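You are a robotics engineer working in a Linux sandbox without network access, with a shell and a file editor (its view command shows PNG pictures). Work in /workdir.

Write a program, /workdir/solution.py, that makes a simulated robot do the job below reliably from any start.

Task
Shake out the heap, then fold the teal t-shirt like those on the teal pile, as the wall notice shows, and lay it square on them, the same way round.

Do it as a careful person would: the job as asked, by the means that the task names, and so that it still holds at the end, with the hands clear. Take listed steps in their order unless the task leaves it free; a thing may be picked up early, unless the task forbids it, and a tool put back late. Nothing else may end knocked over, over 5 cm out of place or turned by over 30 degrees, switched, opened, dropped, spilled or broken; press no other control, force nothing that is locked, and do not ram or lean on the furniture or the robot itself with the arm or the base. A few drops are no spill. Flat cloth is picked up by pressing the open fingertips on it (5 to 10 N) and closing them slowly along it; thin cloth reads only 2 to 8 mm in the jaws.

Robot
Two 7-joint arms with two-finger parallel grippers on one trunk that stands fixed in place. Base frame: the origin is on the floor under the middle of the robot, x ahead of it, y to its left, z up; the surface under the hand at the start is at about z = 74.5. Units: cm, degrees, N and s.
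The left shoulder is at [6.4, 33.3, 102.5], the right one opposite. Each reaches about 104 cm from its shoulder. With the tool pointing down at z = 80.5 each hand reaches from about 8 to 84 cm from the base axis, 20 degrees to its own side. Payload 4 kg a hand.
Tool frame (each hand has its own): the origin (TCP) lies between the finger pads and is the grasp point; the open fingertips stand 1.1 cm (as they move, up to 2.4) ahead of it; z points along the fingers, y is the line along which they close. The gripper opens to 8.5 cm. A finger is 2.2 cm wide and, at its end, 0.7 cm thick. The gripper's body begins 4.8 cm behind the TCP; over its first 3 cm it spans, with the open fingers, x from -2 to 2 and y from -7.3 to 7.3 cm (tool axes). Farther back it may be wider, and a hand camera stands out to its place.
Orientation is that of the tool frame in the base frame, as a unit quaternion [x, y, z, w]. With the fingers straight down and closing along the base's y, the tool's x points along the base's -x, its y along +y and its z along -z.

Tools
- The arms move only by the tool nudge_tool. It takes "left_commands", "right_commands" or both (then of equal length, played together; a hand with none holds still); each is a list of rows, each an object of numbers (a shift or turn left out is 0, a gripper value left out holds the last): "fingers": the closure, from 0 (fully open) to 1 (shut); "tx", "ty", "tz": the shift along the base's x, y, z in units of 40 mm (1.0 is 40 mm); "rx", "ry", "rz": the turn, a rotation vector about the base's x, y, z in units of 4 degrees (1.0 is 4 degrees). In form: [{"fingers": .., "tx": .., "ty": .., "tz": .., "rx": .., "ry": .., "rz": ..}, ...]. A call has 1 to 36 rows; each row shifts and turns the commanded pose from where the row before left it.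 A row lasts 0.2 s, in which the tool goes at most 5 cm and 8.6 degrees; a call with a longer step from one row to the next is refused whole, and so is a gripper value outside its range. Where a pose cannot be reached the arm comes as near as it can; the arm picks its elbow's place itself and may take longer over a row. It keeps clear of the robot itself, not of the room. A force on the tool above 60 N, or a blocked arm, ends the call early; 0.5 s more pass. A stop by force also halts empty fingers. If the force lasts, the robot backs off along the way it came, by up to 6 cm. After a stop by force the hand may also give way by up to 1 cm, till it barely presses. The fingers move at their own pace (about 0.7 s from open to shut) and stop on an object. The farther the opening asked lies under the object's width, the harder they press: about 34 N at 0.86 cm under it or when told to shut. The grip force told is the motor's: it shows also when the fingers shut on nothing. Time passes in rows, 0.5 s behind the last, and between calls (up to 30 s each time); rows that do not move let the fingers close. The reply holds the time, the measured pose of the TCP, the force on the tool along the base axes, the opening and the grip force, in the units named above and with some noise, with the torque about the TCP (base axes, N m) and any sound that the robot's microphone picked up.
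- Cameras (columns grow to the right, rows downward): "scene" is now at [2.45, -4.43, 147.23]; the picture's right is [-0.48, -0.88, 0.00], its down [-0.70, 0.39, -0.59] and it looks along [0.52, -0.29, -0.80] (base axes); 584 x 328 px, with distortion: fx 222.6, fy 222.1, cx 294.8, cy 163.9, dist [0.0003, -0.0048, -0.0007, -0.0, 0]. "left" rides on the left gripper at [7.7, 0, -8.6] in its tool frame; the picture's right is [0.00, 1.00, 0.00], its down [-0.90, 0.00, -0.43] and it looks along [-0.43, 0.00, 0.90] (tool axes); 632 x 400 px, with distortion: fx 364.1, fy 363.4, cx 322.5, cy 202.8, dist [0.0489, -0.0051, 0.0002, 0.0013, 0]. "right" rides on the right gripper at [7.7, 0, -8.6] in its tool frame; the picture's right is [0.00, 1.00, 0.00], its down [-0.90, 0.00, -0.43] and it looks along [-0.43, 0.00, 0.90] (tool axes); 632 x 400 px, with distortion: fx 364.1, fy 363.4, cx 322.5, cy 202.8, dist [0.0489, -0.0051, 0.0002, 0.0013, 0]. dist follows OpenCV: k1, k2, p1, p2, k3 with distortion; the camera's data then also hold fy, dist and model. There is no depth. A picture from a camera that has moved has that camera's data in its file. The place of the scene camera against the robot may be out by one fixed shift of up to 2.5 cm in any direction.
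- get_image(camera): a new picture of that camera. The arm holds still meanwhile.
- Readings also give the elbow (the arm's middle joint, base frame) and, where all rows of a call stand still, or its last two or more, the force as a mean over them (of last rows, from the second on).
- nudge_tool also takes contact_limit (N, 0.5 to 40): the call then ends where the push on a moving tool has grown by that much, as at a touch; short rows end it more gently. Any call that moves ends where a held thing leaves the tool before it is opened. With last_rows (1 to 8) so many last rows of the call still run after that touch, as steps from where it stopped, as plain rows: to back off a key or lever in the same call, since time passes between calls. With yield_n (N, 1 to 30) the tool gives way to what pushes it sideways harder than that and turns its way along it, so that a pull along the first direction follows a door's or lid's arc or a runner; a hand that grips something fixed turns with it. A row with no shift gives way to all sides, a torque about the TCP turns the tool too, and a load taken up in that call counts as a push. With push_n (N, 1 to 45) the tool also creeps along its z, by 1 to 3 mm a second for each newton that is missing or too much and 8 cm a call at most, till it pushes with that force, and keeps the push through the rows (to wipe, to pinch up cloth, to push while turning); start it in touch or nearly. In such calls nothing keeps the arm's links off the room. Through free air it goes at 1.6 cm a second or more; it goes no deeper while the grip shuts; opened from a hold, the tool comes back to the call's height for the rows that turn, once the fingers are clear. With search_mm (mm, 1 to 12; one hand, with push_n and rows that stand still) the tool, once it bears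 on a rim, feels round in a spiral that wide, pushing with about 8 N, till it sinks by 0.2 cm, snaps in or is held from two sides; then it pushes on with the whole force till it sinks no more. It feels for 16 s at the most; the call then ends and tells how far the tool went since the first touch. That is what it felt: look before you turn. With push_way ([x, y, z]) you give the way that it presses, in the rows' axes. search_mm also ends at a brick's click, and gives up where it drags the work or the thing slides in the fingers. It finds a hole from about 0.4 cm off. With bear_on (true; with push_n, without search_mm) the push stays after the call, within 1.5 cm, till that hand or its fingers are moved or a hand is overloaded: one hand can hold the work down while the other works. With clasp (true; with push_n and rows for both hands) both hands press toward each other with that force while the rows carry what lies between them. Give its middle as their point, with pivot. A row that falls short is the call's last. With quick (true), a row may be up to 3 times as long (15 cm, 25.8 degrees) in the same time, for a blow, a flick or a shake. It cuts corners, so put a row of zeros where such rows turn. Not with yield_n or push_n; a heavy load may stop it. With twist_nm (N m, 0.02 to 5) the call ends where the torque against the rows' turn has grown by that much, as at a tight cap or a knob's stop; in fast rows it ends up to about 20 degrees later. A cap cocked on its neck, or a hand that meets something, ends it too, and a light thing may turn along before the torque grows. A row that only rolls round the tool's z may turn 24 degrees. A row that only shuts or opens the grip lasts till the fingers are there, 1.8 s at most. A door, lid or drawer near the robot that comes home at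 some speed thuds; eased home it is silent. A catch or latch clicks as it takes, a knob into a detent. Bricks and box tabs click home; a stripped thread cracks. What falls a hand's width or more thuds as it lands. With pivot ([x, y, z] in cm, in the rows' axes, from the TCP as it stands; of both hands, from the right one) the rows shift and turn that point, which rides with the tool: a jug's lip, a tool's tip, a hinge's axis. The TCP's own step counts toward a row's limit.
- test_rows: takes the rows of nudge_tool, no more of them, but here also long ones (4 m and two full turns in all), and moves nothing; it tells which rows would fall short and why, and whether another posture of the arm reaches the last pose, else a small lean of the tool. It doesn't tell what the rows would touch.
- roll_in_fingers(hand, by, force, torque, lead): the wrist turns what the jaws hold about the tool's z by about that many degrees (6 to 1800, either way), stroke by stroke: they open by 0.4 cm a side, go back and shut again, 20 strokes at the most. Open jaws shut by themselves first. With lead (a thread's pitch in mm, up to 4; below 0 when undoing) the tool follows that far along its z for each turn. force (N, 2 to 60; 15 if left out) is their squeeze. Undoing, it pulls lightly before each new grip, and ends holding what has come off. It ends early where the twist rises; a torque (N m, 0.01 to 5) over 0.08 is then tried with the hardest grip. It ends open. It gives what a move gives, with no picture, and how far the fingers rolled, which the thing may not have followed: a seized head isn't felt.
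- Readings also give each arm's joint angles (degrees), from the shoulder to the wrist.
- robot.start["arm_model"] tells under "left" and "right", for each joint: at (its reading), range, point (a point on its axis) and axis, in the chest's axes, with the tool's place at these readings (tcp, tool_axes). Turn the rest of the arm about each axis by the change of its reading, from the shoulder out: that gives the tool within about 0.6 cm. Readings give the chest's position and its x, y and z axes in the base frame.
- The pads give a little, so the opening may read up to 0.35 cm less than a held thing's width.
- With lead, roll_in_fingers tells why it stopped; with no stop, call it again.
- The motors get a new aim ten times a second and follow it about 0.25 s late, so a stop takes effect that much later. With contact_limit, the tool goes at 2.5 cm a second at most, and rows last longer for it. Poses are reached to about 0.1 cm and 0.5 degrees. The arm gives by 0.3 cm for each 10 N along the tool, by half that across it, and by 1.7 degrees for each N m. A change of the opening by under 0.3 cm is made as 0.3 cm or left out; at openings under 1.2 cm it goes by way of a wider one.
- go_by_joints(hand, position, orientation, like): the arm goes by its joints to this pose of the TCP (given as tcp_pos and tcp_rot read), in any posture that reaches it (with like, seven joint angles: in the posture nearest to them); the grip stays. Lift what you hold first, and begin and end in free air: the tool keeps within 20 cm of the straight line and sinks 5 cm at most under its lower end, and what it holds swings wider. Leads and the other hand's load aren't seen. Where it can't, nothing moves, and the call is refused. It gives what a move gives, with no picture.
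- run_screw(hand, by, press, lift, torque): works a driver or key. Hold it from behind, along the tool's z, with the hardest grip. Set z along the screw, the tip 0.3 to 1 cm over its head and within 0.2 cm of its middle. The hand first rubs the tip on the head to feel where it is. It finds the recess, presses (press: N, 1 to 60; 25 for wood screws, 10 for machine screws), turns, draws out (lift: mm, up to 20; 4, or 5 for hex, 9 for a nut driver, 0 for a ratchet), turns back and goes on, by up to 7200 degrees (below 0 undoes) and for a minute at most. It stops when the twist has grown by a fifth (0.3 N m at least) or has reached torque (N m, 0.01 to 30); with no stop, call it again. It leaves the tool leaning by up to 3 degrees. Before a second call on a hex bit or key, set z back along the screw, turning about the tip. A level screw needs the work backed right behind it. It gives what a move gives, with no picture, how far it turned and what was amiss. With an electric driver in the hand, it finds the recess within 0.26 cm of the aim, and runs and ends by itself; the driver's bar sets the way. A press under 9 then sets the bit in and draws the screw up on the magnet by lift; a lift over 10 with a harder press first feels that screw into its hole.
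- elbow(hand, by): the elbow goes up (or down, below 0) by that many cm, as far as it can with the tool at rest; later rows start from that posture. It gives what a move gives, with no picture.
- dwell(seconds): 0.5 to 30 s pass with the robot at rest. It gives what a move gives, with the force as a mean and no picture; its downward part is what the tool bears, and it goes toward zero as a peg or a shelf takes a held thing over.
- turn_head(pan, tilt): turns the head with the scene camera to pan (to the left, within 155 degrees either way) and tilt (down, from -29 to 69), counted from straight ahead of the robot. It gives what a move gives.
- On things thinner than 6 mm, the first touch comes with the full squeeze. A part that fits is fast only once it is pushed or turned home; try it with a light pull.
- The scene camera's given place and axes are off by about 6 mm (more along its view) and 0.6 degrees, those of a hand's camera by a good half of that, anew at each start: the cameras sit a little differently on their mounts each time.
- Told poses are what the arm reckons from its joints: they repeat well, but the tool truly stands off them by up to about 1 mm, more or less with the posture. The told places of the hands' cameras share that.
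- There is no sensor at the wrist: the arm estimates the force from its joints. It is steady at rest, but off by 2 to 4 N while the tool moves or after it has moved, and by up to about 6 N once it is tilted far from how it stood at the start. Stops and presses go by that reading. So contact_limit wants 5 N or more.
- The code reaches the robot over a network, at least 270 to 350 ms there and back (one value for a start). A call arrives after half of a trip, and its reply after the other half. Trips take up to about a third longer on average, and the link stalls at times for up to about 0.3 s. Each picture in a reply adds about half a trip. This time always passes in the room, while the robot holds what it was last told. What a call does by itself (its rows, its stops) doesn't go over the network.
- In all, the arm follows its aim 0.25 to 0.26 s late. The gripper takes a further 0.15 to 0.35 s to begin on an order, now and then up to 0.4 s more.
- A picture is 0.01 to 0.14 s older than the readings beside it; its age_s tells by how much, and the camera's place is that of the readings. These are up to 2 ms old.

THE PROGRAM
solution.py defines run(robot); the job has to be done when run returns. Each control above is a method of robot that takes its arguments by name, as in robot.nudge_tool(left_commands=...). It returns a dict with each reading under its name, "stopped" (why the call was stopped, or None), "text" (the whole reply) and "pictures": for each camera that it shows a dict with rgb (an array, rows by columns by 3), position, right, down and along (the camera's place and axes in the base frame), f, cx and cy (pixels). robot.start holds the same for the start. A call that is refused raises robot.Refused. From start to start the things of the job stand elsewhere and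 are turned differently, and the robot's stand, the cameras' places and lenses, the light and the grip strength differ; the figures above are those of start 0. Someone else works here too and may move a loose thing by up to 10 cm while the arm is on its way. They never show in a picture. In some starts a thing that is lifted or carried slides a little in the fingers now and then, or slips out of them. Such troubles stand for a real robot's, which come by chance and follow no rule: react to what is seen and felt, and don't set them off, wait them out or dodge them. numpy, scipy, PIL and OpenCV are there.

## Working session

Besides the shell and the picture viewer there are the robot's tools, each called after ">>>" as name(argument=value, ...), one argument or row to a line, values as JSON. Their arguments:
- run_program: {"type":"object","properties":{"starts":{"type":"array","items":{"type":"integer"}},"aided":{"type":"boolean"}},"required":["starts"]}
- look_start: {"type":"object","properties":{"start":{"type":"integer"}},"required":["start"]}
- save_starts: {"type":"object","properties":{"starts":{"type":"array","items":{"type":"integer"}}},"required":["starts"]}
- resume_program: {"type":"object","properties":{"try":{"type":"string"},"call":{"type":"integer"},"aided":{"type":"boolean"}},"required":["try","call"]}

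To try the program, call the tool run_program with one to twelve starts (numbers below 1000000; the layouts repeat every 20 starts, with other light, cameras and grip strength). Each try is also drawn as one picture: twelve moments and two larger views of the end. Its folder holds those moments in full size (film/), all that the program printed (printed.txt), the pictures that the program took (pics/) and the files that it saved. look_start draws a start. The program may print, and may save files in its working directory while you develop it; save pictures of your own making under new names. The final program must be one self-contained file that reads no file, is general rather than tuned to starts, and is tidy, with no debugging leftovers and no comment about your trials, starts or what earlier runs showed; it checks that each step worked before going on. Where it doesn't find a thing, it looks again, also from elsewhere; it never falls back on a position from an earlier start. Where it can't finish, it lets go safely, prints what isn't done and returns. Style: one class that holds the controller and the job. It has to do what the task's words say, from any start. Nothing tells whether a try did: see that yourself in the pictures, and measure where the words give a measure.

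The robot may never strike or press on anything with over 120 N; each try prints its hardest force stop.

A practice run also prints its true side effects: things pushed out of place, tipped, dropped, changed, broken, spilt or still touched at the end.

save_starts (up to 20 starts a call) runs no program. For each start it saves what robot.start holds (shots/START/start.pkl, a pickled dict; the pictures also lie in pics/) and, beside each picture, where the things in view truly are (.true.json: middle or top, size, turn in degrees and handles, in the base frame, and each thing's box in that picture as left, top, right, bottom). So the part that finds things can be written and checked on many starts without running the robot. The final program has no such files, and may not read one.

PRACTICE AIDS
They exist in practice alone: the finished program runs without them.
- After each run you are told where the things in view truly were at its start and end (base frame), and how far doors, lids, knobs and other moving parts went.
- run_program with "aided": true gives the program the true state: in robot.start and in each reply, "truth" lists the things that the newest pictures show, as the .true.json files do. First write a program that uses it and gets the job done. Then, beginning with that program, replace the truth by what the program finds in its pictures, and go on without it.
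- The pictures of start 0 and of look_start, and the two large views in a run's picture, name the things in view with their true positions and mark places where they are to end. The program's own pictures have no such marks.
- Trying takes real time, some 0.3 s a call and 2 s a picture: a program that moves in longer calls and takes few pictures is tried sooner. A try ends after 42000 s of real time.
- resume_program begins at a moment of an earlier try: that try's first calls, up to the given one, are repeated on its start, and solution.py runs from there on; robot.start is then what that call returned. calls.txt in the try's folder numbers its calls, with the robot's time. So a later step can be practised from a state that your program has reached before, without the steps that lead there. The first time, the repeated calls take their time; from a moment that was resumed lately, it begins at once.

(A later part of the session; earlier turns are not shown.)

>>> run_program(
  starts=[0,1,2,3,4,5,6,7,8,9,10,11],
  aided=true,
)

```text
start 0: the program ran to its end; ended at 44 s after 11 calls; force stops 0; side effects: shop tee is still touched; picture: runs/005_start0/film.png
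truly, at the start (base frame, cm): teal t-shirt middle [60.8, -42.1, 78.9], its own corners (two of the hem, then the upper outer ends) [[53.6, -36.0, 74.9], [62.9, -41.5, 74.7], [46.3, -45.3, 75.7], [60.2, -33.0, 74.6]], the middle of its top edge [66.3, -52.1, 75.0], 12% lying open
truly, at the end (base frame, cm): teal t-shirt middle [43.2, -61.4, 76.7], its own corners (two of the hem, then the upper outer ends) [[64.8, -37.1, 76.2], [51.5, -54.6, 75.9], [22.4, -77.8, 77.6], [55.1, -41.6, 74.6]], the middle of its top edge [31.6, -62.0, 75.5], 27% lying open; folded teal t-shirt middle [7.6, -100.7, 75.4], turned -142.0 degrees; folded teal t-shirt middle [7.4, -100.3, 77.4], turned -139.0 degrees
began 0 s into batch
[6.3|18] 
   l [-40.   22.1 105.1] F[0.8 0.9 0.4] gap 8.52 q[ 58  19  42  86 -13  79  14]
   r [ 45.   70.  110.1] F[-0.5  0.5  0.3] gap 8.52 q[-69  26  13  63  -6  92   5]
   truth [[-12.4, 63.4, 74.9], [-15.1, 73.8, 74.7], [-0.7, 64.8, 75.7], [-19.2, 65.9, 74.6]] neck [-10.   83.7  75. ] open 0.12 top 88.9 c [-13.2  72.8  78.9] {}
   truth {'name': 'folded teal t-shirt', 'centre': [7.4, -100.3, 77.4], 'size': [28.6, 37.2, 2.0], 'yaw': -139.0, 'tilt': 0, 'foot_top_z': [76.5, 78.4]}
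   truth {'name': 'folded teal t-shirt', 'centre': [7.6, -100.7, 75.4], 'size': [28.6, 37.2, 2.0], 'yaw': -142.0, 'tilt': 0, 'foot_top_z': [74.1, 76.7]}
tip [-2.4 69.3] area 542.0
[11.4|33] hover
   l [-40.   22.  105.1] F[ 0.5 -0.2  0.7] gap 8.52 q[ 58  19  42  87 -13  79  14]
   r [-2.4 69.3 86.5] F[0.6 0.1 1. ] gap 7.72 q[-29  34 -17  97  13  50  34]
   truth [[-12.4, 63.4, 74.9], [-15.1, 73.8, 74.7], [-0.7, 64.8, 75.7], [-19.2, 65.9, 74.6]] neck [-10.   83.7  75. ] open 0.12 top 88.9 c [-13.2  72.8  78.9] {}
[13.9|91] down
   l [-40.   22.  105.1] F[ 0.6 -0.6  0.5] gap 8.52 q[ 58  19  42  87 -13  79  14]
   r [-2.4 69.3 76.2] F[ 0.6 -0.5  1.9] gap 7.72 q[-27  45 -14 101  16  36  32]
[22.6|835] close
   l [-40.   22.  105.1] F[ 0.6 -0.8  0.5] gap 8.52 q[ 58  19  42  87 -13  79  14]
   r [-2.4 69.4 77.1] F[-0.4  1.1  5.8] gap 0.84 q[-27  44 -14 101  16  37  33]
[28.9|1606] lift
   l [-40.   22.  105.1] F[-0.4 -0.6  0.4] gap 8.52 q[ 58  19  42  87 -13  79  14]
   r [-40.1  72.  167.6] F[-4.5  1.4 -1.8] gap 0.84 q[ 5 28 -9 26 10 21 -4]
[36.2|2232] shake
   l [-40.   22.  105.1] F[ 0.4 -1.1  0.7] gap 8.52 q[ 57  19  42  87 -13  79  14]
   r [-40.   71.9 168.1] F[-4.6  1.5 -1.3] gap 0.84 q[  3  28 -16  26  17  20  -6]
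   truth [[-47.7, 70.6, 105.3], [-42.1, 74.9, 127.8], [-42.9, 72.3, 166.1], [-42.4, 68.5, 113.5]] neck [-36.6  75.2 147.6] open 0.07 top 171.7 c [-43.6  73.8 140. ] {}
[43.8|2811] lay
   l [-40.1  22.  105.1] F[-0.4 -0.6  0.9] gap 8.52 q[ 57  19  42  87 -13  79  14]
   r [41.8 72.1 80. ] F[ 0.5 -1.5  0.3] gap 0.79 q[-66  42  11  94 -10  44   9]
late

start 1: the program ran to its end; ended at 39 s after 11 calls; force stops 0; side effects: shop tee is still touched; picture: runs/005_start1/film.png
truly, at the start (base frame, cm): teal t-shirt middle [58.8, -46.5, 78.9], its own corners (two of the hem, then the upper outer ends) [[66.0, -52.5, 74.9], [56.7, -47.0, 74.7], [73.4, -43.2, 75.7], [59.5, -55.5, 74.6]], the middle of its top edge [53.3, -36.5, 75.0], 12% lying open
truly, at the end (base frame, cm): teal t-shirt middle [27.4, -68.1, 77.4], its own corners (two of the hem, then the upper outer ends) [[44.5, -64.0, 75.3], [27.5, -67.4, 75.9], [38.1, -54.9, 74.9], [37.9, -61.3, 74.6]], the middle of its top edge [28.1, -51.5, 75.2], 17% lying open; folded teal t-shirt middle [11.0, -100.8, 75.4], turned -136.0 degrees; folded teal t-shirt middle [10.3, -100.8, 77.4], turned -134.0 degrees
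began 46 s into batch
[6.2|18] 
   l [-40.   22.  105.1] F[ 0.6  0.5 -1.2] gap 8.53 q[48 18 28 86 -9 78 10]
   r [ 45.   69.9 110. ] F[-0.6 -0.1 -1.9] gap 8.53 q[-52  29  44  65 -20  94  16]
   truth [[-9.5, 83.8, 74.9], [-6.9, 73.3, 74.7], [-21.4, 82.4, 75.7], [-2.8, 81.3, 74.6]] neck [-11.9  63.5  75. ] open 0.12 top 88.9 c [-8.7 74.5 78.9] {}
   truth {'name': 'folded teal t-shirt', 'centre': [10.3, -100.8, 77.4], 'size': [28.6, 37.2, 2.0], 'yaw': -134.0, 'tilt': 0, 'foot_top_z': [76.5, 78.4]}
   truth {'name': 'folded teal t-shirt', 'centre': [11.0, -100.8, 75.4], 'size': [28.6, 37.2, 2.0], 'yaw': -136.0, 'tilt': 0, 'foot_top_z': [74.1, 76.7]}
tip [-15.   68.7] area 429.6666666666667
[11.6|95] hover
   l [-40.   22.  105.1] F[-0.7  1.3 -1.3] gap 8.53 q[48 18 28 86 -9 78 10]
   r [-15.2  68.8  86.7] F[ 1.1  1.9 -0.5] gap 7.72 q[-5 40  0 82  1 58 81]
   truth [[-9.6, 83.9, 74.8], [-6.8, 73.3, 74.7], [-21.7, 82.4, 75.7], [-2.8, 81.4, 74.6]] neck [-12.   63.4  74.9] open 0.12 top 87.4 c [-10.2  74.2  78.8] {}
[14.4|322] down
   l [-40.   22.  105.1] F[-1.1  1.5 -1.2] gap 8.53 q[48 18 28 86 -9 78 10]
   r [-15.4  69.   77.4] F[-1.1  0.4 12.7] gap 6.97 q[-5 48  0 88  0 43 82]
[18.9|821] push close
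   l [-40.   22.  105.1] F[-0.5  1.2 -2.2] gap 8.53 q[48 18 28 86 -9 78 10]
   r [-15.2  68.8  78.2] F[-2.1 -0.8  6.3] gap 1.08 q[-5 47  0 87  0 45 82]
[25.8|1759] lift
   l [-40.   22.  105.1] F[ 0.4 -1.2 -0.6] gap 8.53 q[48 18 28 86 -9 78 10]
   r [-39.7  71.9 167.6] F[-2.2  0.5  2.2] gap 0.99 q[ 13  26  15  29 -23  19  12]
[32.2|2346] shake
   l [-40.   22.  105.1] F[ 0.7 -1.7 -0.9] gap 8.53 q[48 18 28 86 -9 78 10]
   r [-40.   72.1 167.9] F[-3.5  0.7  0.2] gap 0.99 q[ 11  27  13  26 -20  21  10]
   truth [[-50.8, 76.2, 136.9], [-40.6, 74.0, 145.8], [-49.0, 70.4, 133.9], [-42.0, 83.4, 127.0]] neck [-34.9  63.4 134.9] open 0.09 top 171.8 c [-41.6  74.2 149.2] {}
[39.0|2890] lay
   l [-40.   22.  105.1] F[ 1.5  0.6 -1. ] gap 8.53 q[48 18 28 86 -9 78 10]
   r [42. 72. 80.] F[-2.3 -1.   1.5] gap 0.96 q[-52  46  34  95 -32  49  27]
late

start 2: the program ran to its end; ended at 62 s after 21 calls; force stops 0; side effects: shop tee is still touched; picture: runs/005_start2/film.png
truly, at the start (base frame, cm): teal t-shirt middle [58.8, -46.5, 78.9], its own corners (two of the hem, then the upper outer ends) [[66.0, -52.5, 74.9], [56.7, -47.0, 74.7], [73.4, -43.2, 75.7], [59.5, -55.5, 74.6]], the middle of its top edge [53.3, -36.5, 75.0], 12% lying open
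truly, at the end (base frame, cm): teal t-shirt middle [82.4, -25.1, 127.7], its own corners (two of the hem, then the upper outer ends) [[80.4, -21.5, 91.5], [87.0, -25.1, 113.8], [81.0, -22.6, 166.9], [87.2, -29.2, 101.8]], the middle of its top edge [78.1, -35.7, 137.0], 6% lying open
0.   22.  105.1] F[-1.4 -0.4 -1.1] gap 8.53 q[50 18 30 86 -9 78 10]
   r [42.  72.  79.9] F[-1.3 -2.3  0.7] gap 0.0 q[-84  44 -18  93  18  46 -14]
   truth [[-9.5, 84.0, 74.9], [-8.0, 73.2, 74.7], [-22.1, 83.9, 75.6], [-2.3, 80.9, 74.6]] neck [-17.   62.6  75.1] open 0.13 top 86.6 c [-10.4  74.2  78.2] {}
   truth {'name': 'folded teal t-shirt', 'centre': [8.6, -100.1, 75.4], 'size': [28.6, 37.2, 2.0], 'yaw': -127.0, 'tilt': 0, 'foot_top_z': [74.1, 76.7]}
   truth {'name': 'folded teal t-shirt', 'centre': [7.6, -100.8, 77.4], 'size': [28.6, 37.2, 2.0], 'yaw': -124.0, 'tilt': 0, 'foot_top_z': [76.5, 78.4]}
[33.5|952] grip
   l [-40.   22.  105.1] F[-1.3 -0.3 -1.2] gap 8.53 q[50 18 30 86 -9 78 10]
   r [42.1 72.  79.9] F[-0.7  0.   0.7] gap 8.53 q[-84  44 -18  93  18  46 -14]
[35.5|959] up
   l [-40.   22.  105.1] F[-1.6  0.1 -1.3] gap 8.53 q[50 18 30 86 -9 78 10]
   r [ 45.   70.  105.1] F[-0.1  0.3  0.5] gap 8.53 q[-89  28 -21  71  10  82  -7]
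   truth [[-9.5, 84.0, 74.9], [-8.0, 73.2, 74.7], [-22.1, 83.9, 75.6], [-2.3, 80.9, 74.6]] neck [-17.   62.6  75.1] open 0.13 top 86.6 c [-10.4  74.2  78.2] {}
   truth {'name': 'folded teal t-shirt', 'centre': [7.6, -100.8, 77.4], 'size': [28.6, 37.2, 2.0], 'yaw': -124.0, 'tilt': 0, 'foot_top_z': [76.5, 78.4]}
   truth {'name': 'folded teal t-shirt', 'centre': [8.6, -100.1, 75.4], 'size': [28.6, 37.2, 2.0], 'yaw': -127.0, 'tilt': 0, 'foot_top_z': [74.1, 76.7]}
tip [-23.4  82.5] area 387.0
[40.2|975] hover
   l [-40.   22.  105.1] F[-1.6  0.1 -1. ] gap 8.53 q[50 18 30 86 -9 78 10]
   r [-23.4  82.6  86.4] F[-0.6  0.6 -0.3] gap 7.63 q[-15  69 -39  29  37  88  42]
   truth [[-9.5, 84.0, 74.9], [-8.0, 73.2, 74.7], [-22.1, 83.9, 75.6], [-2.3, 80.9, 74.6]] neck [-17.   62.6  75.1] open 0.13 top 86.6 c [-10.4  74.2  78.2] {}
[42.5|1033] down
   l [-40.   22.  105.1] F[-1.7 -0.  -0.9] gap 8.53 q[50 18 30 86 -9 78 10]
   r [-23.4  82.4  76.2] F[-0.6  0.8  2. ] gap 7.63 q[-17  74 -40  37  39  76  39]
[50.8|2054] close
   l [-40.   22.  105.1] F[-1.6  0.1 -1. ] gap 8.53 q[50 18 30 86 -9 78 10]
   r [-23.5  82.5  77.2] F[ 0.1 -0.3  5.6] gap 0.52 q[-17  74 -40  37  39  77  39]
[56.8|2476] lift
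   l [-40.   22.  105.1] F[-1.4  0.  -1.1] gap 8.53 q[50 18 30 86 -9 78 10]
   r [-39.9  72.  167.6] F[-1.8  0.5  0. ] gap 0.49 q[ -3  30 -38  26  43  23 -17]
[61.9|2738] shake
   l [-40.   22.  105.1] F[-0.8  0.3 -1.5] gap 8.53 q[50 18 30 86 -9 78 10]
   r [-40.1  72.  168. ] F[-2.6 -0.8  0.8] gap 0.49 q[ -2  30 -38  24  43  22 -16]
late

start 3: the program ran to its end; ended at 52 s after 16 calls; force stops 0; side effects: none; picture: runs/005_start3/film.png
truly, at the start (base frame, cm): teal t-shirt middle [60.8, -42.1, 78.9], its own corners (two of the hem, then the upper outer ends) [[53.6, -36.0, 74.9], [62.9, -41.5, 74.7], [46.3, -45.3, 75.7], [60.2, -33.0, 74.6]], the middle of its top edge [66.3, -52.1, 75.0], 12% lying open
truly, at the end (base frame, cm): teal t-shirt middle [47.9, -59.3, 76.6], its own corners (two of the hem, then the upper outer ends) [[67.4, -42.5, 74.6], [53.5, -43.8, 75.6], [22.2, -79.9, 79.4], [58.5, -45.9, 74.6]], the middle of its top edge [36.1, -61.3, 75.0], 29% lying open
   l [-40.   21.9 104.9] F[-0.4  0.6  1.2] gap 8.51 q[49 18 30 87 -9 78 10]
   r [ 0.3 67.5 76.6] F[-0.1  1.  -0.3] gap 7.73 q[ -9  41  16 108 -20  33  38]
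[21.9|644] push close
   l [-40.   21.9 104.9] F[-0.2  0.4  1. ] gap 8.51 q[49 18 30 87 -9 78 10]
   r [ 0.2 67.5 77.1] F[0.7 1.1 7.1] gap 0.41 q[ -9  41  16 108 -20  34  38]
[27.6|1130] lift
   l [-39.9  22.  104.9] F[ 0.2  1.6 -0.1] gap 8.51 q[49 18 30 87 -9 78 10]
   r [-39.8  71.9 167.7] F[-0.2 -3.7  1.7] gap 0.41 q[ 13  27  15  27 -20  21   9]
[32.4|1606] shake
   l [-39.9  22.  104.9] F[ 0.1 -0.1  0.2] gap 8.51 q[49 18 29 87 -9 78 10]
   r [-40.  72. 168.] F[-0.8 -1.6  1. ] gap 0.41 q[ 12  27  15  25 -20  21  10]
   truth [[-43.6, 75.9, 97.4], [-38.8, 71.9, 119.7], [-41.8, 73.2, 167.5], [-36.3, 78.4, 108.3]] neck [-38.5  65.9 142.3] open 0.09 top 171.6 c [-41.4  76.5 134.3] {}
[39.3|2224] lay
   l [-40.   21.9 104.9] F[-0.5  0.1  1.6] gap 8.51 q[49 18 29 87 -9 78 10]
   r [41.9 72.2 81. ] F[-6.1 -1.  24.2] gap 0.41 q[-49  46  40  95 -37  52  32]
   truth [[-17.6, 77.7, 74.6], [-6.9, 68.8, 75.7], [41.4, 71.3, 79.0], [-8.9, 73.8, 74.6]] neck [17.8 68.9 74.9] open 0.29 top 82.5 c [ 8.3 75.6 76.8] {}
   truth {'name': 'folded teal t-shirt', 'centre': [12.6, -88.1, 77.4], 'size': [28.6, 37.2, 2.0], 'yaw': -136.0, 'tilt': 0, 'foot_top_z': [76.4, 78.4]}
   truth {'name': 'folded teal t-shirt', 'centre': [13.2, -88.3, 75.4], 'size': [28.6, 37.2, 2.0], 'yaw': -138.0, 'tilt': 0, 'foot_top_z': [74.1, 76.7]}
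[43.6|2536] grip
   l [-40.  22. 105.] F[-0.4  0.2  1.1] gap 8.51 q[49 18 29 87 -9 78 10]
   r [42.2 72.2 81. ] F[-1.1  0.9  0.2] gap 8.47 q[-49  46  39  95 -37  52  32]
[46.5|2686] up
   l [-40.  22. 105.] F[-0.9  0.1  1.7] gap 8.51 q[49 18 29 87 -9 78 10]
   r [ 44.8  69.7 103.9] F[-0.7  0.4 -0.1] gap 8.47 q[-48  32  50  74 -23  85  19]
   truth [[-17.6, 77.7, 74.6], [-6.9, 68.8, 75.6], [40.8, 72.2, 79.4], [-8.9, 73.8, 74.6]] neck [17.8 68.9 75. ] open 0.29 top 82.5 c [ 8.1 75.8 76.6] {}
   truth {'name': 'folded teal t-shirt', 'centre': [12.6, -88.1, 77.4], 'size': [28.6, 37.2, 2.0], 'yaw': -136.0, 'tilt': 0, 'foot_top_z': [76.5, 78.4]}
   truth {'name': 'folded teal t-shirt', 'centre': [13.2, -88.3, 75.4], 'size': [28.6, 37.2, 2.0], 'yaw': -138.0, 'tilt': 0, 'foot_top_z': [74.1, 76.7]}
tip [-20.   78.8] area 976.6666666666666
[52.0|2706] hover
   l [-40.  22. 105.] F[-0.8 -0.2  0.7] gap 8.51 q[49 18 29 87 -9 78 10]
   r [-19.9  78.7  86.5] F[-1.3 -0.3 -0.2] gap 7.7 q[ -3  55  13  53 -12  73  59]
late

start 4: the program ran to its end; ended at 57 s after 20 calls; force stops 0; side effects: shop tee is still touched; picture: runs/005_start4/film.png
truly, at the start (base frame, cm): teal t-shirt middle [58.8, -46.5, 78.9], its own corners (two of the hem, then the upper outer ends) [[66.0, -52.5, 74.9], [56.7, -47.0, 74.7], [73.4, -43.2, 75.7], [59.5, -55.5, 74.6]], the middle of its top edge [53.3, -36.5, 75.0], 12% lying open
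truly, at the end (base frame, cm): teal t-shirt middle [82.3, -21.7, 126.7], its own corners (two of the hem, then the upper outer ends) [[77.1, -27.0, 91.1], [88.5, -24.3, 112.3], [81.0, -22.6, 167.3], [90.0, -24.9, 101.4]], the middle of its top edge [76.3, -27.0, 134.6], 7% lying open
[-14  32  10  87  -6  61  10]
   truth [[-9.7, 84.4, 74.9], [-7.4, 74.1, 74.9], [-22.8, 81.7, 75.6], [-2.9, 81.2, 74.6]] neck [-12.   63.6  74.8] open 0.12 top 86.7 c [-8.6 74.7 78. ] {}
[32.0|1743] lay
   l [-39.9  21.9 105.1] F[ 0.   0.8 -1.6] gap 8.53 q[49 18 29 86 -9 78 10]
   r [41.9 72.1 80. ] F[ 0.6 -0.4  0. ] gap 0.0 q[-57  44  25  95 -24  46  20]
   truth [[-9.7, 84.4, 74.9], [-7.4, 74.1, 74.9], [-22.8, 81.7, 75.6], [-2.9, 81.2, 74.6]] neck [-12.   63.6  74.8] open 0.12 top 86.7 c [-8.6 74.7 78. ] {}
   truth {'name': 'folded teal t-shirt', 'centre': [9.5, -97.8, 75.4], 'size': [28.6, 37.2, 2.0], 'yaw': -151.0, 'tilt': 0, 'foot_top_z': [74.1, 76.7]}
   truth {'name': 'folded teal t-shirt', 'centre': [8.8, -98.0, 77.4], 'size': [28.6, 37.2, 2.0], 'yaw': -148.0, 'tilt': 0, 'foot_top_z': [76.5, 78.4]}
[35.2|1757] grip
   l [-39.9  21.9 105.1] F[ 0.   0.8 -1.5] gap 8.53 q[49 18 29 86 -9 78 10]
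   r [42. 72. 80.] F[ 0.8 -0.4  2. ] gap 8.53 q[-57  44  25  95 -24  47  20]
[38.0|1767] up
   l [-39.9  21.9 105.1] F[-0.1  0.8 -2. ] gap 8.53 q[49 18 29 86 -9 78 10]
   r [ 45.  70. 105.] F[-0.  -0.8  0.2] gap 8.53 q[-58  28  32  73 -15  83  12]
   truth [[-9.7, 84.4, 74.9], [-7.4, 74.1, 74.9], [-22.8, 81.7, 75.6], [-2.9, 81.2, 74.6]] neck [-12.   63.6  74.8] open 0.12 top 86.7 c [-8.6 74.7 78. ] {}
   truth {'name': 'folded teal t-shirt', 'centre': [8.8, -98.0, 77.4], 'size': [28.6, 37.2, 2.0], 'yaw': -148.0, 'tilt': 0, 'foot_top_z': [76.5, 78.4]}
   truth {'name': 'folded teal t-shirt', 'centre': [9.5, -97.8, 75.4], 'size': [28.6, 37.2, 2.0], 'yaw': -151.0, 'tilt': 0, 'foot_top_z': [74.1, 76.7]}
tip [-23.   81.9] area 421.22222222222223
[43.5|1788] hover
   l [-39.9  21.9 105.1] F[ 0.4  0.1 -1.9] gap 8.53 q[49 18 29 86 -9 78 10]
   r [-22.9  81.9  86.5] F[0.5 0.4 0.1] gap 7.64 q[-8 63 -1 35  1 82 52]
   truth [[-9.7, 84.4, 74.9], [-7.4, 74.1, 74.9], [-22.8, 81.7, 75.6], [-2.9, 81.2, 74.6]] neck [-12.   63.6  74.8] open 0.12 top 86.7 c [-8.6 74.7 78. ] {}
[45.8|1851] down
   l [-39.9  21.9 105.1] F[ 0.1  0.4 -2.1] gap 8.53 q[49 18 29 86 -9 78 10]
   r [-23.   81.9  76.4] F[-0.6  0.4  4.7] gap 7.69 q[-8 68 -1 42  1 70 52]
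[50.2|2270] close
   l [-39.9  21.9 105.1] F[ 0.1  0.1 -2.1] gap 8.53 q[49 18 29 86 -9 78 10]
   r [-23.2  81.9  77.4] F[-2.  -1.3  9.8] gap 0.32 q[-8 68 -1 41  2 71 51]
[56.9|2665] lift
   l [-39.9  22.  105.1] F[-0.1 -0.4 -2.4] gap 8.53 q[49 18 29 86 -9 78 10]
   r [-39.8  71.9 167.3] F[-1.2  0.9 -1.9] gap 0.28 q[ 8 26  2 30 -6 18  4]
late

start 5: the program ran to its end; ended at 39 s after 11 calls; force stops 0; side effects: shop tee is still touched; picture: runs/005_start5/film.png
truly, at the start (base frame, cm): teal t-shirt middle [60.8, -42.1, 78.9], its own corners (two of the hem, then the upper outer ends) [[53.6, -36.0, 74.9], [62.9, -41.5, 74.7], [46.3, -45.3, 75.7], [60.2, -33.0, 74.6]], the middle of its top edge [66.3, -52.1, 75.0], 12% lying open
truly, at the end (base frame, cm): teal t-shirt middle [27.0, -69.0, 77.4], its own corners (two of the hem, then the upper outer ends) [[31.7, -64.2, 79.1], [33.4, -52.7, 74.7], [40.0, -57.4, 74.6], [37.4, -71.5, 75.4]], the middle of its top edge [33.4, -59.4, 76.7], 17% lying open; folded teal t-shirt middle [16.3, -102.1, 75.4], turned -130.0 degrees; folded teal t-shirt middle [15.2, -102.7, 77.4], turned -127.0 degrees
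began 42 s into batch
[6.0|17] 
   l [-40.   21.9 105.1] F[ 0.8 -0.6  0.7] gap 8.53 q[44 17 22 86 -6 78  7]
   r [ 45.   69.9 110.1] F[ 0.5  1.3 -0.6] gap 8.53 q[-63  26  25  64 -11  92   9]
   truth [[-12.4, 63.4, 74.9], [-15.1, 73.8, 74.7], [-0.7, 64.8, 75.7], [-19.2, 65.9, 74.6]] neck [-10.   83.7  75. ] open 0.12 top 88.9 c [-13.2  72.8  78.9] {}
   truth {'name': 'folded teal t-shirt', 'centre': [15.2, -102.7, 77.4], 'size': [28.6, 37.2, 2.0], 'yaw': -127.0, 'tilt': 0, 'foot_top_z': [76.5, 78.4]}
   truth {'name': 'folded teal t-shirt', 'centre': [16.3, -102.1, 75.4], 'size': [28.6, 37.2, 2.0], 'yaw': -130.0, 'tilt': 0, 'foot_top_z': [74.1, 76.7]}
tip [-20.3  69. ] area 507.1111111111111
[11.4|94] hover
   l [-40.   21.9 105.1] F[ 0.3 -0.3  0. ] gap 8.53 q[44 17 22 86 -6 78  7]
   r [-20.4  69.2  86.5] F[-1.2 -0.2 -1.3] gap 7.72 q[-10  46 -17  73  14  62  68]
   truth [[-12.4, 63.4, 74.9], [-15.1, 73.8, 74.7], [-0.7, 64.8, 75.7], [-19.2, 65.9, 74.6]] neck [-10.   83.7  75. ] open 0.12 top 88.3 c [-13.4  72.8  78.8] {}
[13.7|242] down
   l [-40.   21.9 105.1] F[ 0.2  0.4 -0.2] gap 8.53 q[44 17 22 86 -6 78  7]
   r [-20.4  69.   77.2] F[-1.4 -1.1 11.6] gap 7.9 q[-10  54 -16  78  16  51  66]
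[18.9|857] push close
   l [-40.   21.9 105.1] F[ 0.6  0.5 -0.1] gap 8.53 q[44 17 22 86 -6 78  7]
   r [-20.4  69.1  78.3] F[-2.1  1.1  8. ] gap 1.21 q[-10  52 -16  77  16  52  66]
[25.1|1754] lift
   l [-40.   21.9 105.1] F[0.1 0.1 0.3] gap 8.53 q[44 17 22 86 -6 78  7]
   r [-39.8  71.9 167.7] F[ 2.9  2.3 -0.4] gap 1.05 q[ 7 26 -1 27 -1 20  1]
[31.6|2395] shake
   l [-40.   21.9 105.1] F[ 0.1 -0.5  0. ] gap 8.53 q[44 17 22 86 -6 78  7]
   r [-40.  72. 168.] F[ 4.1  3.1 -0.9] gap 1.05 q[ 9 27  4 25 -6 20  3]
   truth [[-49.9, 70.9, 148.3], [-40.9, 64.5, 129.5], [-41.1, 75.7, 125.1], [-51.9, 77.5, 152.2]] neck [-47.2  74.  142.3] open 0.09 top 172.3 c [-42.6  74.3 152.1] {}
[38.4|2976] lay
   l [-40.   21.9 105.1] F[ 0.5 -0.2  1.2] gap 8.53 q[44 17 22 86 -6 78  7]
   r [42.  72.  79.9] F[-1.8  1.8 -2.2] gap 0.99 q[-55  45  29  95 -28  48  24]
late

start 6: the program ran to its end; ended at 30 s after 9 calls; force stops 0; side effects: shop tee is still touched; picture: runs/005_start6/film.png
truly, at the start (base frame, cm): teal t-shirt middle [60.8, -42.1, 78.9], its own corners (two of the hem, then the upper outer ends) [[53.6, -36.0, 74.9], [62.9, -41.5, 74.7], [46.3, -45.3, 75.7], [60.2, -33.0, 74.6]], the middle of its top edge [66.3, -52.1, 75.0], 12% lying open
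truly, at the end (base frame, cm): teal t-shirt middle [84.8, -21.3, 163.2], its own corners (two of the hem, then the upper outer ends) [[85.6, -21.5, 165.0], [79.8, -20.5, 147.3], [90.8, -11.3, 139.7], [85.4, -22.7, 167.6]], the middle of its top edge [88.9, -23.3, 150.4], 7% lying open
began 0 s into batch
[6.0|17] 
   l [-40.   22.1 105.1] F[ 0.  0. -1.] gap 8.51 q[ 54  19  36  86 -11  79  12]
   r [ 45.   70.  109.8] F[ 0.   1.7 -0.9] gap 8.51 q[-53  29  44  64 -20  94  16]
   truth [[-12.4, 63.4, 74.9], [-15.1, 73.8, 74.7], [-0.7, 64.8, 75.7], [-19.2, 65.9, 74.6]] neck [-10.   83.7  75. ] open 0.12 top 88.9 c [-13.2  72.8  78.9] {}
   truth {'name': 'folded teal t-shirt', 'centre': [20.9, -97.9, 77.4], 'size': [28.6, 37.2, 2.0], 'yaw': -125.0, 'tilt': 0, 'foot_top_z': [76.5, 78.4]}
   truth {'name': 'folded teal t-shirt', 'centre': [21.9, -97.2, 75.4], 'size': [28.6, 37.2, 2.0], 'yaw': -128.0, 'tilt': 0, 'foot_top_z': [74.1, 76.7]}
tip [-16.2  66.9] area 503.22222222222223
[11.0|96] hover
   l [-40.   22.1 105.1] F[ 0.2  0.1 -2. ] gap 8.51 q[ 54  19  36  86 -11  79  12]
   r [-16.1  66.9  86.7] F[ 0.5 -0.1  0.1] gap 7.71 q[ 12  40  26  85 -19  58 -26]
   truth [[-12.4, 63.4, 74.9], [-15.1, 73.8, 74.7], [-0.6, 64.8, 75.6], [-19.2, 65.9, 74.6]] neck [-10.   83.7  75. ] open 0.12 top 88.4 c [-13.5  72.8  78.8] {}
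[13.9|323] down
   l [-40.   22.  105.1] F[ 0.7  0.3 -1.3] gap 8.51 q[ 54  19  36  86 -11  79  12]
   r [-16.5  66.9  77.3] F[-0.8 -1.6 23.8] gap 7.68 q[ 10  49  22  89 -23  46 -24]
[18.1|926] close
   l [-40.   22.  105.1] F[-0.1  0.1 -1.5] gap 8.51 q[ 54  19  36  86 -11  79  12]
   r [-16.7  67.4  78.2] F[-1.4 -1.4 39.8] gap 2.79 q[  9  48  22  89 -23  46 -23]
[24.5|2315] lift
   l [-40.   22.1 105.1] F[-0.3  0.4 -0.1] gap 8.51 q[ 54  19  36  86 -11  79  12]
   r [-39.3  71.4 165.6] F[-2.7 -3.5 -3.9] gap 1.84 q[14 22 11 38 -8 14  2]
[29.4|3012] shake
   l [-40.   22.1 105.1] F[ 1.5 -0.5 -1.3] gap 8.51 q[ 54  18  36  86 -11  79  12]
   r [-40.   71.9 168. ] F[-2.1 -4.9 -4.3] gap 1.81 q[ 9 27  4 25 -8 20  4]
late

start 7: the program ran to its end; ended at 34 s after 9 calls; force stops 0; side effects: shop tee is still touched; picture: runs/005_start7/film.png
truly, at the start (base frame, cm): teal t-shirt middle [58.8, -46.5, 78.9], its own corners (two of the hem, then the upper outer ends) [[66.0, -52.5, 74.9], [56.7, -47.0, 74.7], [73.4, -43.2, 75.7], [59.5, -55.5, 74.6]], the middle of its top edge [53.3, -36.5, 75.0], 12% lying open
truly, at the end (base frame, cm): teal t-shirt middle [82.2, -22.1, 157.7], its own corners (two of the hem, then the upper outer ends) [[92.5, -25.2, 139.3], [86.8, -20.6, 144.6], [84.2, -20.0, 145.5], [73.4, -20.1, 139.9]], the middle of its top edge [78.6, -15.2, 152.8], 8% lying open
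began 0 s into batch
[6.0|16] 
   l [-39.9  22.  105. ] F[1.7 0.7 0.4] gap 8.53 q[51 18 32 86 -9 78 10]
   r [ 45.1  70.1 110. ] F[-1.1 -0.1  0.4] gap 8.53 q[-62  27  27  64 -12  92  10]
   truth [[-9.5, 83.8, 74.9], [-6.9, 73.3, 74.7], [-21.4, 82.4, 75.7], [-2.8, 81.3, 74.6]] neck [-11.9  63.5  75. ] open 0.12 top 88.9 c [-8.7 74.5 78.9] {}
   truth {'name': 'folded teal t-shirt', 'centre': [12.2, -105.5, 77.4], 'size': [28.6, 37.2, 2.0], 'yaw': -125.0, 'tilt': 0, 'foot_top_z': [76.5, 78.4]}
   truth {'name': 'folded teal t-shirt', 'centre': [13.2, -104.7, 75.4], 'size': [28.6, 37.2, 2.0], 'yaw': -128.0, 'tilt': 0, 'foot_top_z': [74.1, 76.7]}
tip [-2.  69.4] area 406.1111111111111
[10.4|86] hover
   l [-39.9  22.  105. ] F[-0.8 -1.1  0.8] gap 8.53 q[51 18 32 86 -9 78 10]
   r [-2.  69.4 86.5] F[-2.1  0.1  0.2] gap 7.72 q[-19  33   0  97  -1  50  19]
   truth [[-9.5, 83.8, 74.9], [-6.9, 73.3, 74.7], [-21.4, 82.4, 75.7], [-2.8, 81.3, 74.6]] neck [-11.9  63.5  75. ] open 0.12 top 88.7 c [-8.8 74.5 78.9] {}
[12.6|241] down
   l [-39.9  22.  105. ] F[ 1.2 -1.2  0.7] gap 8.53 q[51 18 32 86 -9 78 10]
   r [-1.9 69.4 76.6] F[-1.3  0.1  3.4] gap 7.75 q[-18  43   0 102   0  35  19]
[22.8|1511] push close
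   l [-39.9  22.  105. ] F[ 1.6 -1.3  0.5] gap 8.53 q[51 18 32 86 -9 78 10]
   r [-2.  69.6 77.2] F[ 1.6 -0.1  7.1] gap 0.88 q[-18  42   1 102   0  36  18]
[29.4|2329] lift
   l [-40.  22. 105.] F[ 0.1 -0.4  0.6] gap 8.53 q[51 18 31 86 -9 78 10]
   r [-40.   71.8 167.7] F[-0.8 -1.1  0.9] gap 0.81 q[ 7 27 -3 26  0 21  1]
[34.1|2775] shake
   l [-39.9  22.  105. ] F[-0.7  0.   0.5] gap 8.53 q[51 18 31 87 -9 78 10]
   r [-39.9  71.9 168. ] F[-0.   0.1  3.1] gap 0.81 q[ 7 27 -2 26  0 20  1]
late

start 8: the program ran to its end; ended at 64 s after 20 calls; force stops 0; side effects: shop tee is still touched; picture: runs/005_start8/film.png
truly, at the start (base frame, cm): teal t-shirt middle [60.8, -42.1, 78.9], its own corners (two of the hem, then the upper outer ends) [[53.6, -36.0, 74.9], [62.9, -41.5, 74.7], [46.3, -45.3, 75.7], [60.2, -33.0, 74.6]], the middle of its top edge [66.3, -52.1, 75.0], 12% lying open
truly, at the end (base frame, cm): teal t-shirt middle [81.2, -23.2, 125.9], its own corners (two of the hem, then the upper outer ends) [[79.8, -21.1, 171.4], [82.0, -31.4, 127.4], [77.0, -27.3, 92.6], [80.3, -27.0, 117.7]], the middle of its top edge [81.8, -23.8, 101.8], 6% lying open
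0, 72.5, 169.4], [-40.7, 74.7, 106.1]] neck [-40.3  64.2 140.8] open 0.08 top 171.2 c [-42.4  74.3 132.7] {}
[41.5|1968] lay
   l [-40.1  22.1 105. ] F[-0.1 -2.3  0.1] gap 8.53 q[ 62  21  50  86 -16  80  17]
   r [42.  71.9 79.9] F[-1.8  0.1  0.4] gap 0.44 q[-66  42  10  95 -10  44  10]
   truth [[-27.1, 73.8, 74.8], [-4.4, 75.9, 76.9], [42.4, 73.0, 78.4], [-10.5, 74.0, 74.6]] neck [20.9 69.2 74.7] open 0.29 top 81.4 c [ 8.7 74.3 76.5] {}
   truth {'name': 'folded teal t-shirt', 'centre': [9.8, -100.3, 75.4], 'size': [28.6, 37.2, 2.0], 'yaw': -137.0, 'tilt': 0, 'foot_top_z': [74.1, 76.7]}
   truth {'name': 'folded teal t-shirt', 'centre': [9.1, -100.2, 77.4], 'size': [28.6, 37.2, 2.0], 'yaw': -134.0, 'tilt': 0, 'foot_top_z': [76.5, 78.4]}
[44.2|2170] grip
   l [-40.   22.1 105. ] F[-0.4 -2.8  0. ] gap 8.53 q[ 62  21  50  86 -16  80  17]
   r [42.  71.9 80. ] F[-0.   0.3 -0.2] gap 8.53 q[-66  42  11  94 -10  44   9]
[46.4|2280] up
   l [-40.   22.1 105. ] F[ 0.4 -2.5  0.6] gap 8.53 q[ 62  21  50  86 -16  80  17]
   r [ 45.   70.  105.1] F[-1.7 -1.   0.4] gap 8.53 q[-67  26  16  72  -7  82   6]
   truth [[-27.1, 73.8, 74.8], [-4.5, 75.9, 76.9], [43.8, 71.8, 75.8], [-10.5, 74.0, 74.6]] neck [20.9 69.2 74.7] open 0.29 top 81.4 c [ 8.6 74.3 76.3] {}
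   truth {'name': 'folded teal t-shirt', 'centre': [9.1, -100.2, 77.4], 'size': [28.6, 37.2, 2.0], 'yaw': -134.0, 'tilt': 0, 'foot_top_z': [76.5, 78.4]}
   truth {'name': 'folded teal t-shirt', 'centre': [9.8, -100.3, 75.4], 'size': [28.6, 37.2, 2.0], 'yaw': -137.0, 'tilt': 0, 'foot_top_z': [74.1, 76.7]}
tip [-23.4  73.8] area 1017.3333333333334
[51.1|2298] hover
   l [-40.   22.1 105. ] F[ 0.4 -1.6  0.3] gap 8.53 q[ 62  21  50  86 -16  80  17]
   r [-23.3  73.9  86.3] F[-1.2  1.5  0.9] gap 7.64 q[-10  54 -18  57  15  72  39]
   truth [[-27.1, 73.8, 74.8], [-4.5, 75.9, 76.9], [43.8, 71.8, 75.8], [-10.5, 74.0, 74.6]] neck [20.9 69.2 74.7] open 0.29 top 81.4 c [ 8.6 74.3 76.3] {}
[53.5|2332] down
   l [-40.   22.1 105. ] F[ 0.2 -1.6  1. ] gap 8.53 q[ 62  21  50  86 -16  80  17]
   r [-23.3  73.8  76.2] F[-1.5 -0.1  1.5] gap 7.64 q[-11  61 -18  63  18  59  37]
[58.0|2600] close
   l [-40.   22.1 105. ] F[ 0.4 -1.6  0.9] gap 8.53 q[ 62  21  50  86 -16  80  17]
   r [-23.4  73.9  77.2] F[-0.4  0.8  4. ] gap 0.52 q[-10  60 -18  62  18  60  37]
[64.2|2946] lift
   l [-40.   22.1 105. ] F[ 0.4 -1.3  0. ] gap 8.53 q[ 62  21  50  86 -16  80  17]
   r [-39.9  71.8 167.7] F[-2.4 -7.2 -0.2] gap 0.52 q[ 5 27 -9 27 10 20 -4]
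late

start 9: the program ran to its end; ended at 50 s after 16 calls; force stops 0; side effects: none; picture: runs/005_start9/film.png
truly, at the start (base frame, cm): teal t-shirt middle [60.8, -42.1, 78.9], its own corners (two of the hem, then the upper outer ends) [[53.6, -36.0, 74.9], [62.9, -41.5, 74.7], [46.3, -45.3, 75.7], [60.2, -33.0, 74.6]], the middle of its top edge [66.3, -52.1, 75.0], 12% lying open
truly, at the end (base frame, cm): teal t-shirt middle [31.0, -64.0, 76.7], its own corners (two of the hem, then the upper outer ends) [[47.0, -63.2, 74.8], [38.4, -43.5, 74.7], [40.6, -48.6, 74.6], [31.5, -75.1, 75.3]], the middle of its top edge [39.3, -60.0, 76.8], 22% lying open
8.53 q[ 58  19  43  87 -13  79  14]
   r [-22.1  68.1  77. ] F[ 0.2  1.2 10.3] gap 7.88 q[-10  55 -20  76  20  53  62]
[19.5|684] push close
   l [-40.1  21.9 105. ] F[-0.4  0.2 -0.3] gap 8.53 q[ 58  19  43  87 -13  79  14]
   r [-22.1  68.   78.3] F[-0.1  0.1  8. ] gap 0.65 q[-10  54 -21  75  20  54  62]
[25.8|1303] lift
   l [-40.1  21.9 105. ] F[-0.1  0.3 -0.7] gap 8.53 q[ 58  19  43  87 -13  79  14]
   r [-39.8  72.  167.8] F[0.8 1.1 0.5] gap 0.6 q[ 6 27 -4 26  4 21 -1]
[32.3|1827] shake
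   l [-40.1  21.9 105. ] F[ 0.1  0.5 -0.4] gap 8.53 q[ 58  19  43  87 -13  79  14]
   r [-39.9  72.1 168. ] F[-0.8  1.6 -0.9] gap 0.6 q[ 6 28 -6 25  4 20 -1]
   truth [[-49.1, 79.8, 135.1], [-42.2, 65.7, 119.8], [-37.3, 69.4, 118.6], [-43.1, 81.6, 148.9]] neck [-44.8  78.  138.3] open 0.08 top 169.7 c [-41.   73.7 145.6] {}
[39.0|2398] lay
   l [-40.1  21.9 105. ] F[-0.3  0.1  0.8] gap 8.53 q[ 58  19  43  87 -13  79  14]
   r [42.  72.  79.9] F[ 0.6 -0.4  1.6] gap 0.52 q[-59  43  22  95 -22  46  19]
   truth [[11.5, 77.9, 74.8], [3.6, 57.9, 74.7], [5.7, 63.1, 74.6], [30.9, 75.4, 75.3]] neck [14.7 70.3 76.8] open 0.21 top 80.8 c [23.4 67.2 76.8] {}
   truth {'name': 'folded teal t-shirt', 'centre': [15.6, -101.4, 75.4], 'size': [28.6, 37.2, 2.0], 'yaw': -126.0, 'tilt': 0, 'foot_top_z': [74.1, 76.7]}
   truth {'name': 'folded teal t-shirt', 'centre': [14.8, -102.1, 77.4], 'size': [28.6, 37.2, 2.0], 'yaw': -123.0, 'tilt': 0, 'foot_top_z': [76.5, 78.4]}
[41.8|2608] grip
   l [-40.1  21.9 105. ] F[-0.1  0.4  0.7] gap 8.53 q[ 58  19  43  87 -13  79  14]
   r [42.  71.9 80. ] F[0.  0.8 1. ] gap 8.53 q[-58  43  23  95 -22  46  19]
[44.6|2689] up
   l [-40.1  21.9 105. ] F[ 0.1 -0.1  1.1] gap 8.53 q[ 58  19  43  87 -13  79  14]
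   r [ 45.   70.1 105. ] F[ 0.1  1.1 -0.2] gap 8.53 q[-59  28  30  72 -13  84  11]
   truth [[11.5, 77.9, 74.8], [3.6, 57.9, 74.7], [5.7, 63.1, 74.6], [30.8, 75.4, 75.3]] neck [14.6 70.2 76.8] open 0.22 top 80.5 c [23.3 67.2 76.7] {}
   truth {'name': 'folded teal t-shirt', 'centre': [14.8, -102.1, 77.4], 'size': [28.6, 37.2, 2.0], 'yaw': -123.0, 'tilt': 0, 'foot_top_z': [76.5, 78.4]}
   truth {'name': 'folded teal t-shirt', 'centre': [15.6, -101.4, 75.4], 'size': [28.6, 37.2, 2.0], 'yaw': -126.0, 'tilt': 0, 'foot_top_z': [74.1, 76.7]}
tip [ 3.5 58. ] area 616.5555555555555
[50.0|2709] hover
   l [-40.1  21.9 105. ] F[0.3 0.7 1. ] gap 8.53 q[ 58  19  43  87 -13  79  14]
   r [ 3.7 58.  86.6] F[-1.5  0.5  1.2] gap 7.64 q[-24  22  -7 119   3  42  60]
late

start 10: the program ran to its end; ended at 36 s after 11 calls; force stops 0; side effects: shop tee is still touched; picture: runs/005_start10/film.png
truly, at the start (base frame, cm): teal t-shirt middle [58.8, -46.5, 78.9], its own corners (two of the hem, then the upper outer ends) [[66.0, -52.5, 74.9], [56.7, -47.0, 74.7], [73.4, -43.2, 75.7], [59.5, -55.5, 74.6]], the middle of its top edge [53.3, -36.5, 75.0], 12% lying open
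truly, at the end (base frame, cm): teal t-shirt middle [28.2, -73.2, 76.9], its own corners (two of the hem, then the upper outer ends) [[36.9, -66.8, 74.7], [37.0, -73.8, 75.1], [38.6, -73.3, 75.9], [33.1, -49.9, 74.6]], the middle of its top edge [31.8, -77.8, 80.4], 20% lying open; folded teal t-shirt middle [9.2, -101.0, 75.4], turned -123.0 degrees; folded teal t-shirt middle [8.6, -101.5, 77.4], turned -120.0 degrees
began 46 s into batch
[5.9|17] 
   l [-40.   22.1 104.9] F[ 0.9  0.5 -0.4] gap 8.53 q[ 54  18  36  87 -11  78  12]
   r [ 45.1  69.9 110. ] F[ 0.3 -1.3  0.8] gap 8.53 q[-67  26  17  64  -8  92   6]
   truth [[-9.5, 83.8, 74.9], [-6.9, 73.3, 74.7], [-21.4, 82.4, 75.7], [-2.8, 81.3, 74.6]] neck [-11.9  63.5  75. ] open 0.12 top 88.9 c [-8.7 74.5 78.9] {}
   truth {'name': 'folded teal t-shirt', 'centre': [8.6, -101.5, 77.4], 'size': [28.6, 37.2, 2.0], 'yaw': -120.0, 'tilt': 0, 'foot_top_z': [76.5, 78.4]}
   truth {'name': 'folded teal t-shirt', 'centre': [9.2, -101.0, 75.4], 'size': [28.6, 37.2, 2.0], 'yaw': -123.0, 'tilt': 0, 'foot_top_z': [74.1, 76.7]}
tip [-13.3  66.8] area 424.3333333333333
[11.0|114] hover
   l [-40.   22.1 104.9] F[ 0.1  0.6 -0.2] gap 8.53 q[ 54  18  36  87 -11  78  12]
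   r [-13.3  66.8  86.6] F[-0.1 -0.8  0. ] gap 7.72 q[ -7  37  -2  89   2  54 -41]
   truth [[-9.5, 83.8, 74.9], [-6.9, 73.3, 74.7], [-21.4, 82.4, 75.6], [-2.8, 81.3, 74.6]] neck [-12.   63.4  75. ] open 0.12 top 87.7 c [-9.1 74.5 78.8] {}
[13.4|277] down
   l [-40.   22.1 104.9] F[0.4 0.5 0. ] gap 8.53 q[ 54  18  36  87 -11  78  12]
   r [-13.2  66.9  76.6] F[ 2.6 -0.6  9. ] gap 8.12 q[ -6  47  -1  93   2  41 -41]
[18.0|786] close
   l [-39.9  22.  104.9] F[0.1 0.4 0.1] gap 8.53 q[ 54  18  36  87 -11  78  12]
   r [-13.7  66.9  77.2] F[-2.2 -2.1 14.6] gap 4.0 q[ -7  46  -2  93   2  40 -40]
[23.8|1552] lift
   l [-39.9  22.  104.9] F[ 0.4 -0.1  0.5] gap 8.53 q[ 54  18  36  87 -11  78  12]
   r [-39.7  71.8 167.1] F[ 0.3 -0.3  3. ] gap 0.75 q[  3  26 -15  29  19  20  -9]
[29.2|2170] shake
   l [-40.   22.  104.9] F[-0.   0.1  0.1] gap 8.53 q[ 54  18  36  87 -11  78  12]
   r [-40.2  71.9 167.9] F[ 1.1 -1.1  3. ] gap 0.75 q[  3  28 -17  24  20  21  -8]
   truth [[-45.9, 80.8, 144.5], [-48.4, 80.7, 158.4], [-49.3, 68.9, 156.2], [-35.8, 71.3, 127.9]] neck [-43.5  67.8 161.2] open 0.08 top 174.2 c [-42.8  74.9 158.3] {}
[36.0|2720] lay
   l [-40.   22.  104.9] F[-0.3  0.1 -0.6] gap 8.53 q[ 54  18  36  87 -11  78  12]
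   r [42.  72.  80.1] F[-0.9 -0.2  1.6] gap 0.75 q[-67  42   9  94 -10  44   9]
late

start 11: the program ran to its end; ended at 57 s after 20 calls; force stops 0; side effects: shop tee is still touched; picture: runs/005_start11/film.png
truly, at the start (base frame, cm): teal t-shirt middle [60.8, -42.1, 78.9], its own corners (two of the hem, then the upper outer ends) [[53.6, -36.0, 74.9], [62.9, -41.5, 74.7], [46.3, -45.3, 75.7], [60.2, -33.0, 74.6]], the middle of its top edge [66.3, -52.1, 75.0], 12% lying open
truly, at the end (base frame, cm): teal t-shirt middle [79.5, -23.5, 124.3], its own corners (two of the hem, then the upper outer ends) [[80.2, -22.8, 168.3], [81.2, -31.1, 125.1], [74.0, -19.5, 90.9], [76.1, -26.8, 115.2]], the middle of its top edge [87.8, -21.3, 100.3], 7% lying open
  26 -16  20   8]
   truth [[-45.5, 77.6, 98.0], [-40.8, 73.0, 120.0], [-40.8, 72.5, 167.2], [-38.7, 72.3, 108.2]] neck [-41.4  64.8 142.4] open 0.08 top 171.6 c [-41.2  74.9 134.5] {}
[33.4|1688] lay
   l [-39.9  22.  105. ] F[-1.3 -0.1  0.9] gap 8.53 q[51 18 32 87 -9 78 10]
   r [42.  72.  79.9] F[0.2 1.2 2. ] gap 0.43 q[-52  46  34  95 -32  49  27]
   truth [[-20.6, 77.5, 75.0], [-6.6, 72.5, 76.0], [41.4, 71.3, 79.2], [-10.5, 71.1, 74.6]] neck [17.4 67.3 74.7] open 0.26 top 82.0 c [ 9.5 74.7 76.7] {}
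   truth {'name': 'folded teal t-shirt', 'centre': [7.4, -102.0, 75.4], 'size': [28.6, 37.2, 2.0], 'yaw': -122.0, 'tilt': 0, 'foot_top_z': [74.1, 76.7]}
   truth {'name': 'folded teal t-shirt', 'centre': [6.9, -102.4, 77.4], 'size': [28.6, 37.2, 2.0], 'yaw': -120.0, 'tilt': 0, 'foot_top_z': [76.5, 78.4]}
[35.8|1913] grip
   l [-39.9  22.  105. ] F[-1.4 -0.6  0.9] gap 8.53 q[51 18 32 87 -9 78 10]
   r [42. 72. 80.] F[0.1 1.1 0.7] gap 8.5 q[-52  46  34  95 -32  49  27]
[38.6|2038] up
   l [-39.9  22.  105. ] F[ 0.6 -0.   1.3] gap 8.53 q[51 18 32 87 -9 78 10]
   r [ 44.9  70.  104.9] F[0.4 0.6 0.5] gap 8.5 q[-51  30  44  73 -20  85  16]
   truth [[-20.6, 77.5, 75.0], [-6.6, 72.5, 76.0], [44.8, 70.6, 75.5], [-10.5, 71.1, 74.6]] neck [17.4 67.3 74.7] open 0.28 top 82.0 c [ 9.4 74.6 76.6] {}
   truth {'name': 'folded teal t-shirt', 'centre': [6.9, -102.4, 77.4], 'size': [28.6, 37.2, 2.0], 'yaw': -120.0, 'tilt': 0, 'foot_top_z': [76.5, 78.4]}
   truth {'name': 'folded teal t-shirt', 'centre': [7.4, -102.0, 75.4], 'size': [28.6, 37.2, 2.0], 'yaw': -122.0, 'tilt': 0, 'foot_top_z': [74.1, 76.7]}
tip [-20.   77.5] area 896.3333333333334
[43.8|2058] hover
   l [-39.9  22.  105. ] F[-1.1 -1.2 -1.3] gap 8.53 q[51 18 31 87 -9 78 10]
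   r [-20.   77.6  86.5] F[-0.2 -0.1  1.2] gap 7.67 q[-4 54  8 55 -6 72 56]
   truth [[-20.6, 77.5, 75.0], [-6.6, 72.5, 76.0], [44.8, 70.6, 75.5], [-10.5, 71.1, 74.6]] neck [17.4 67.3 74.7] open 0.28 top 82.0 c [ 9.4 74.6 76.6] {}
[46.7|2130] down
   l [-39.9  22.  105. ] F[-0.9 -1.1 -0.4] gap 8.53 q[51 18 31 87 -9 78 10]
   r [-20.1  77.5  76.6] F[0.5 1.8 0.9] gap 7.67 q[-4 60  7 61 -7 60 56]
[51.1|2379] push close
   l [-39.9  22.  105. ] F[-0.2 -0.8 -2.3] gap 8.53 q[51 18 31 87 -9 78 10]
   r [-20.2  77.4  76.9] F[ 0.4 -1.1  7.7] gap 0.47 q[-4 60  6 61 -6 60 56]
[57.0|2739] lift
   l [-39.9  22.  105. ] F[-0.6  0.3 -0.8] gap 8.53 q[51 18 31 87 -9 78 10]
   r [-39.8  72.2 167.7] F[-1.4  2.1 -2.5] gap 0.43 q[ 12  27  13  27 -16  20   7]
late
```

```bash
cd /workdir; grep began runs/*/printed.txt
```

```text
runs/005_start0/printed.txt:began 0 s into batch
runs/005_start1/printed.txt:began 46 s into batch
runs/005_start10/printed.txt:began 46 s into batch
runs/005_start11/printed.txt:began 0 s into batch
runs/005_start2/printed.txt:began 44 s into batch
runs/005_start3/printed.txt:began 0 s into batch
runs/005_start4/printed.txt:began 47 s into batch
runs/005_start5/printed.txt:began 42 s into batch
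runs/005_start6/printed.txt:began 0 s into batch
runs/005_start7/printed.txt:began 0 s into batch
runs/005_start8/printed.txt:began 44 s into batch
runs/005_start9/printed.txt:began 0 s into batch
```

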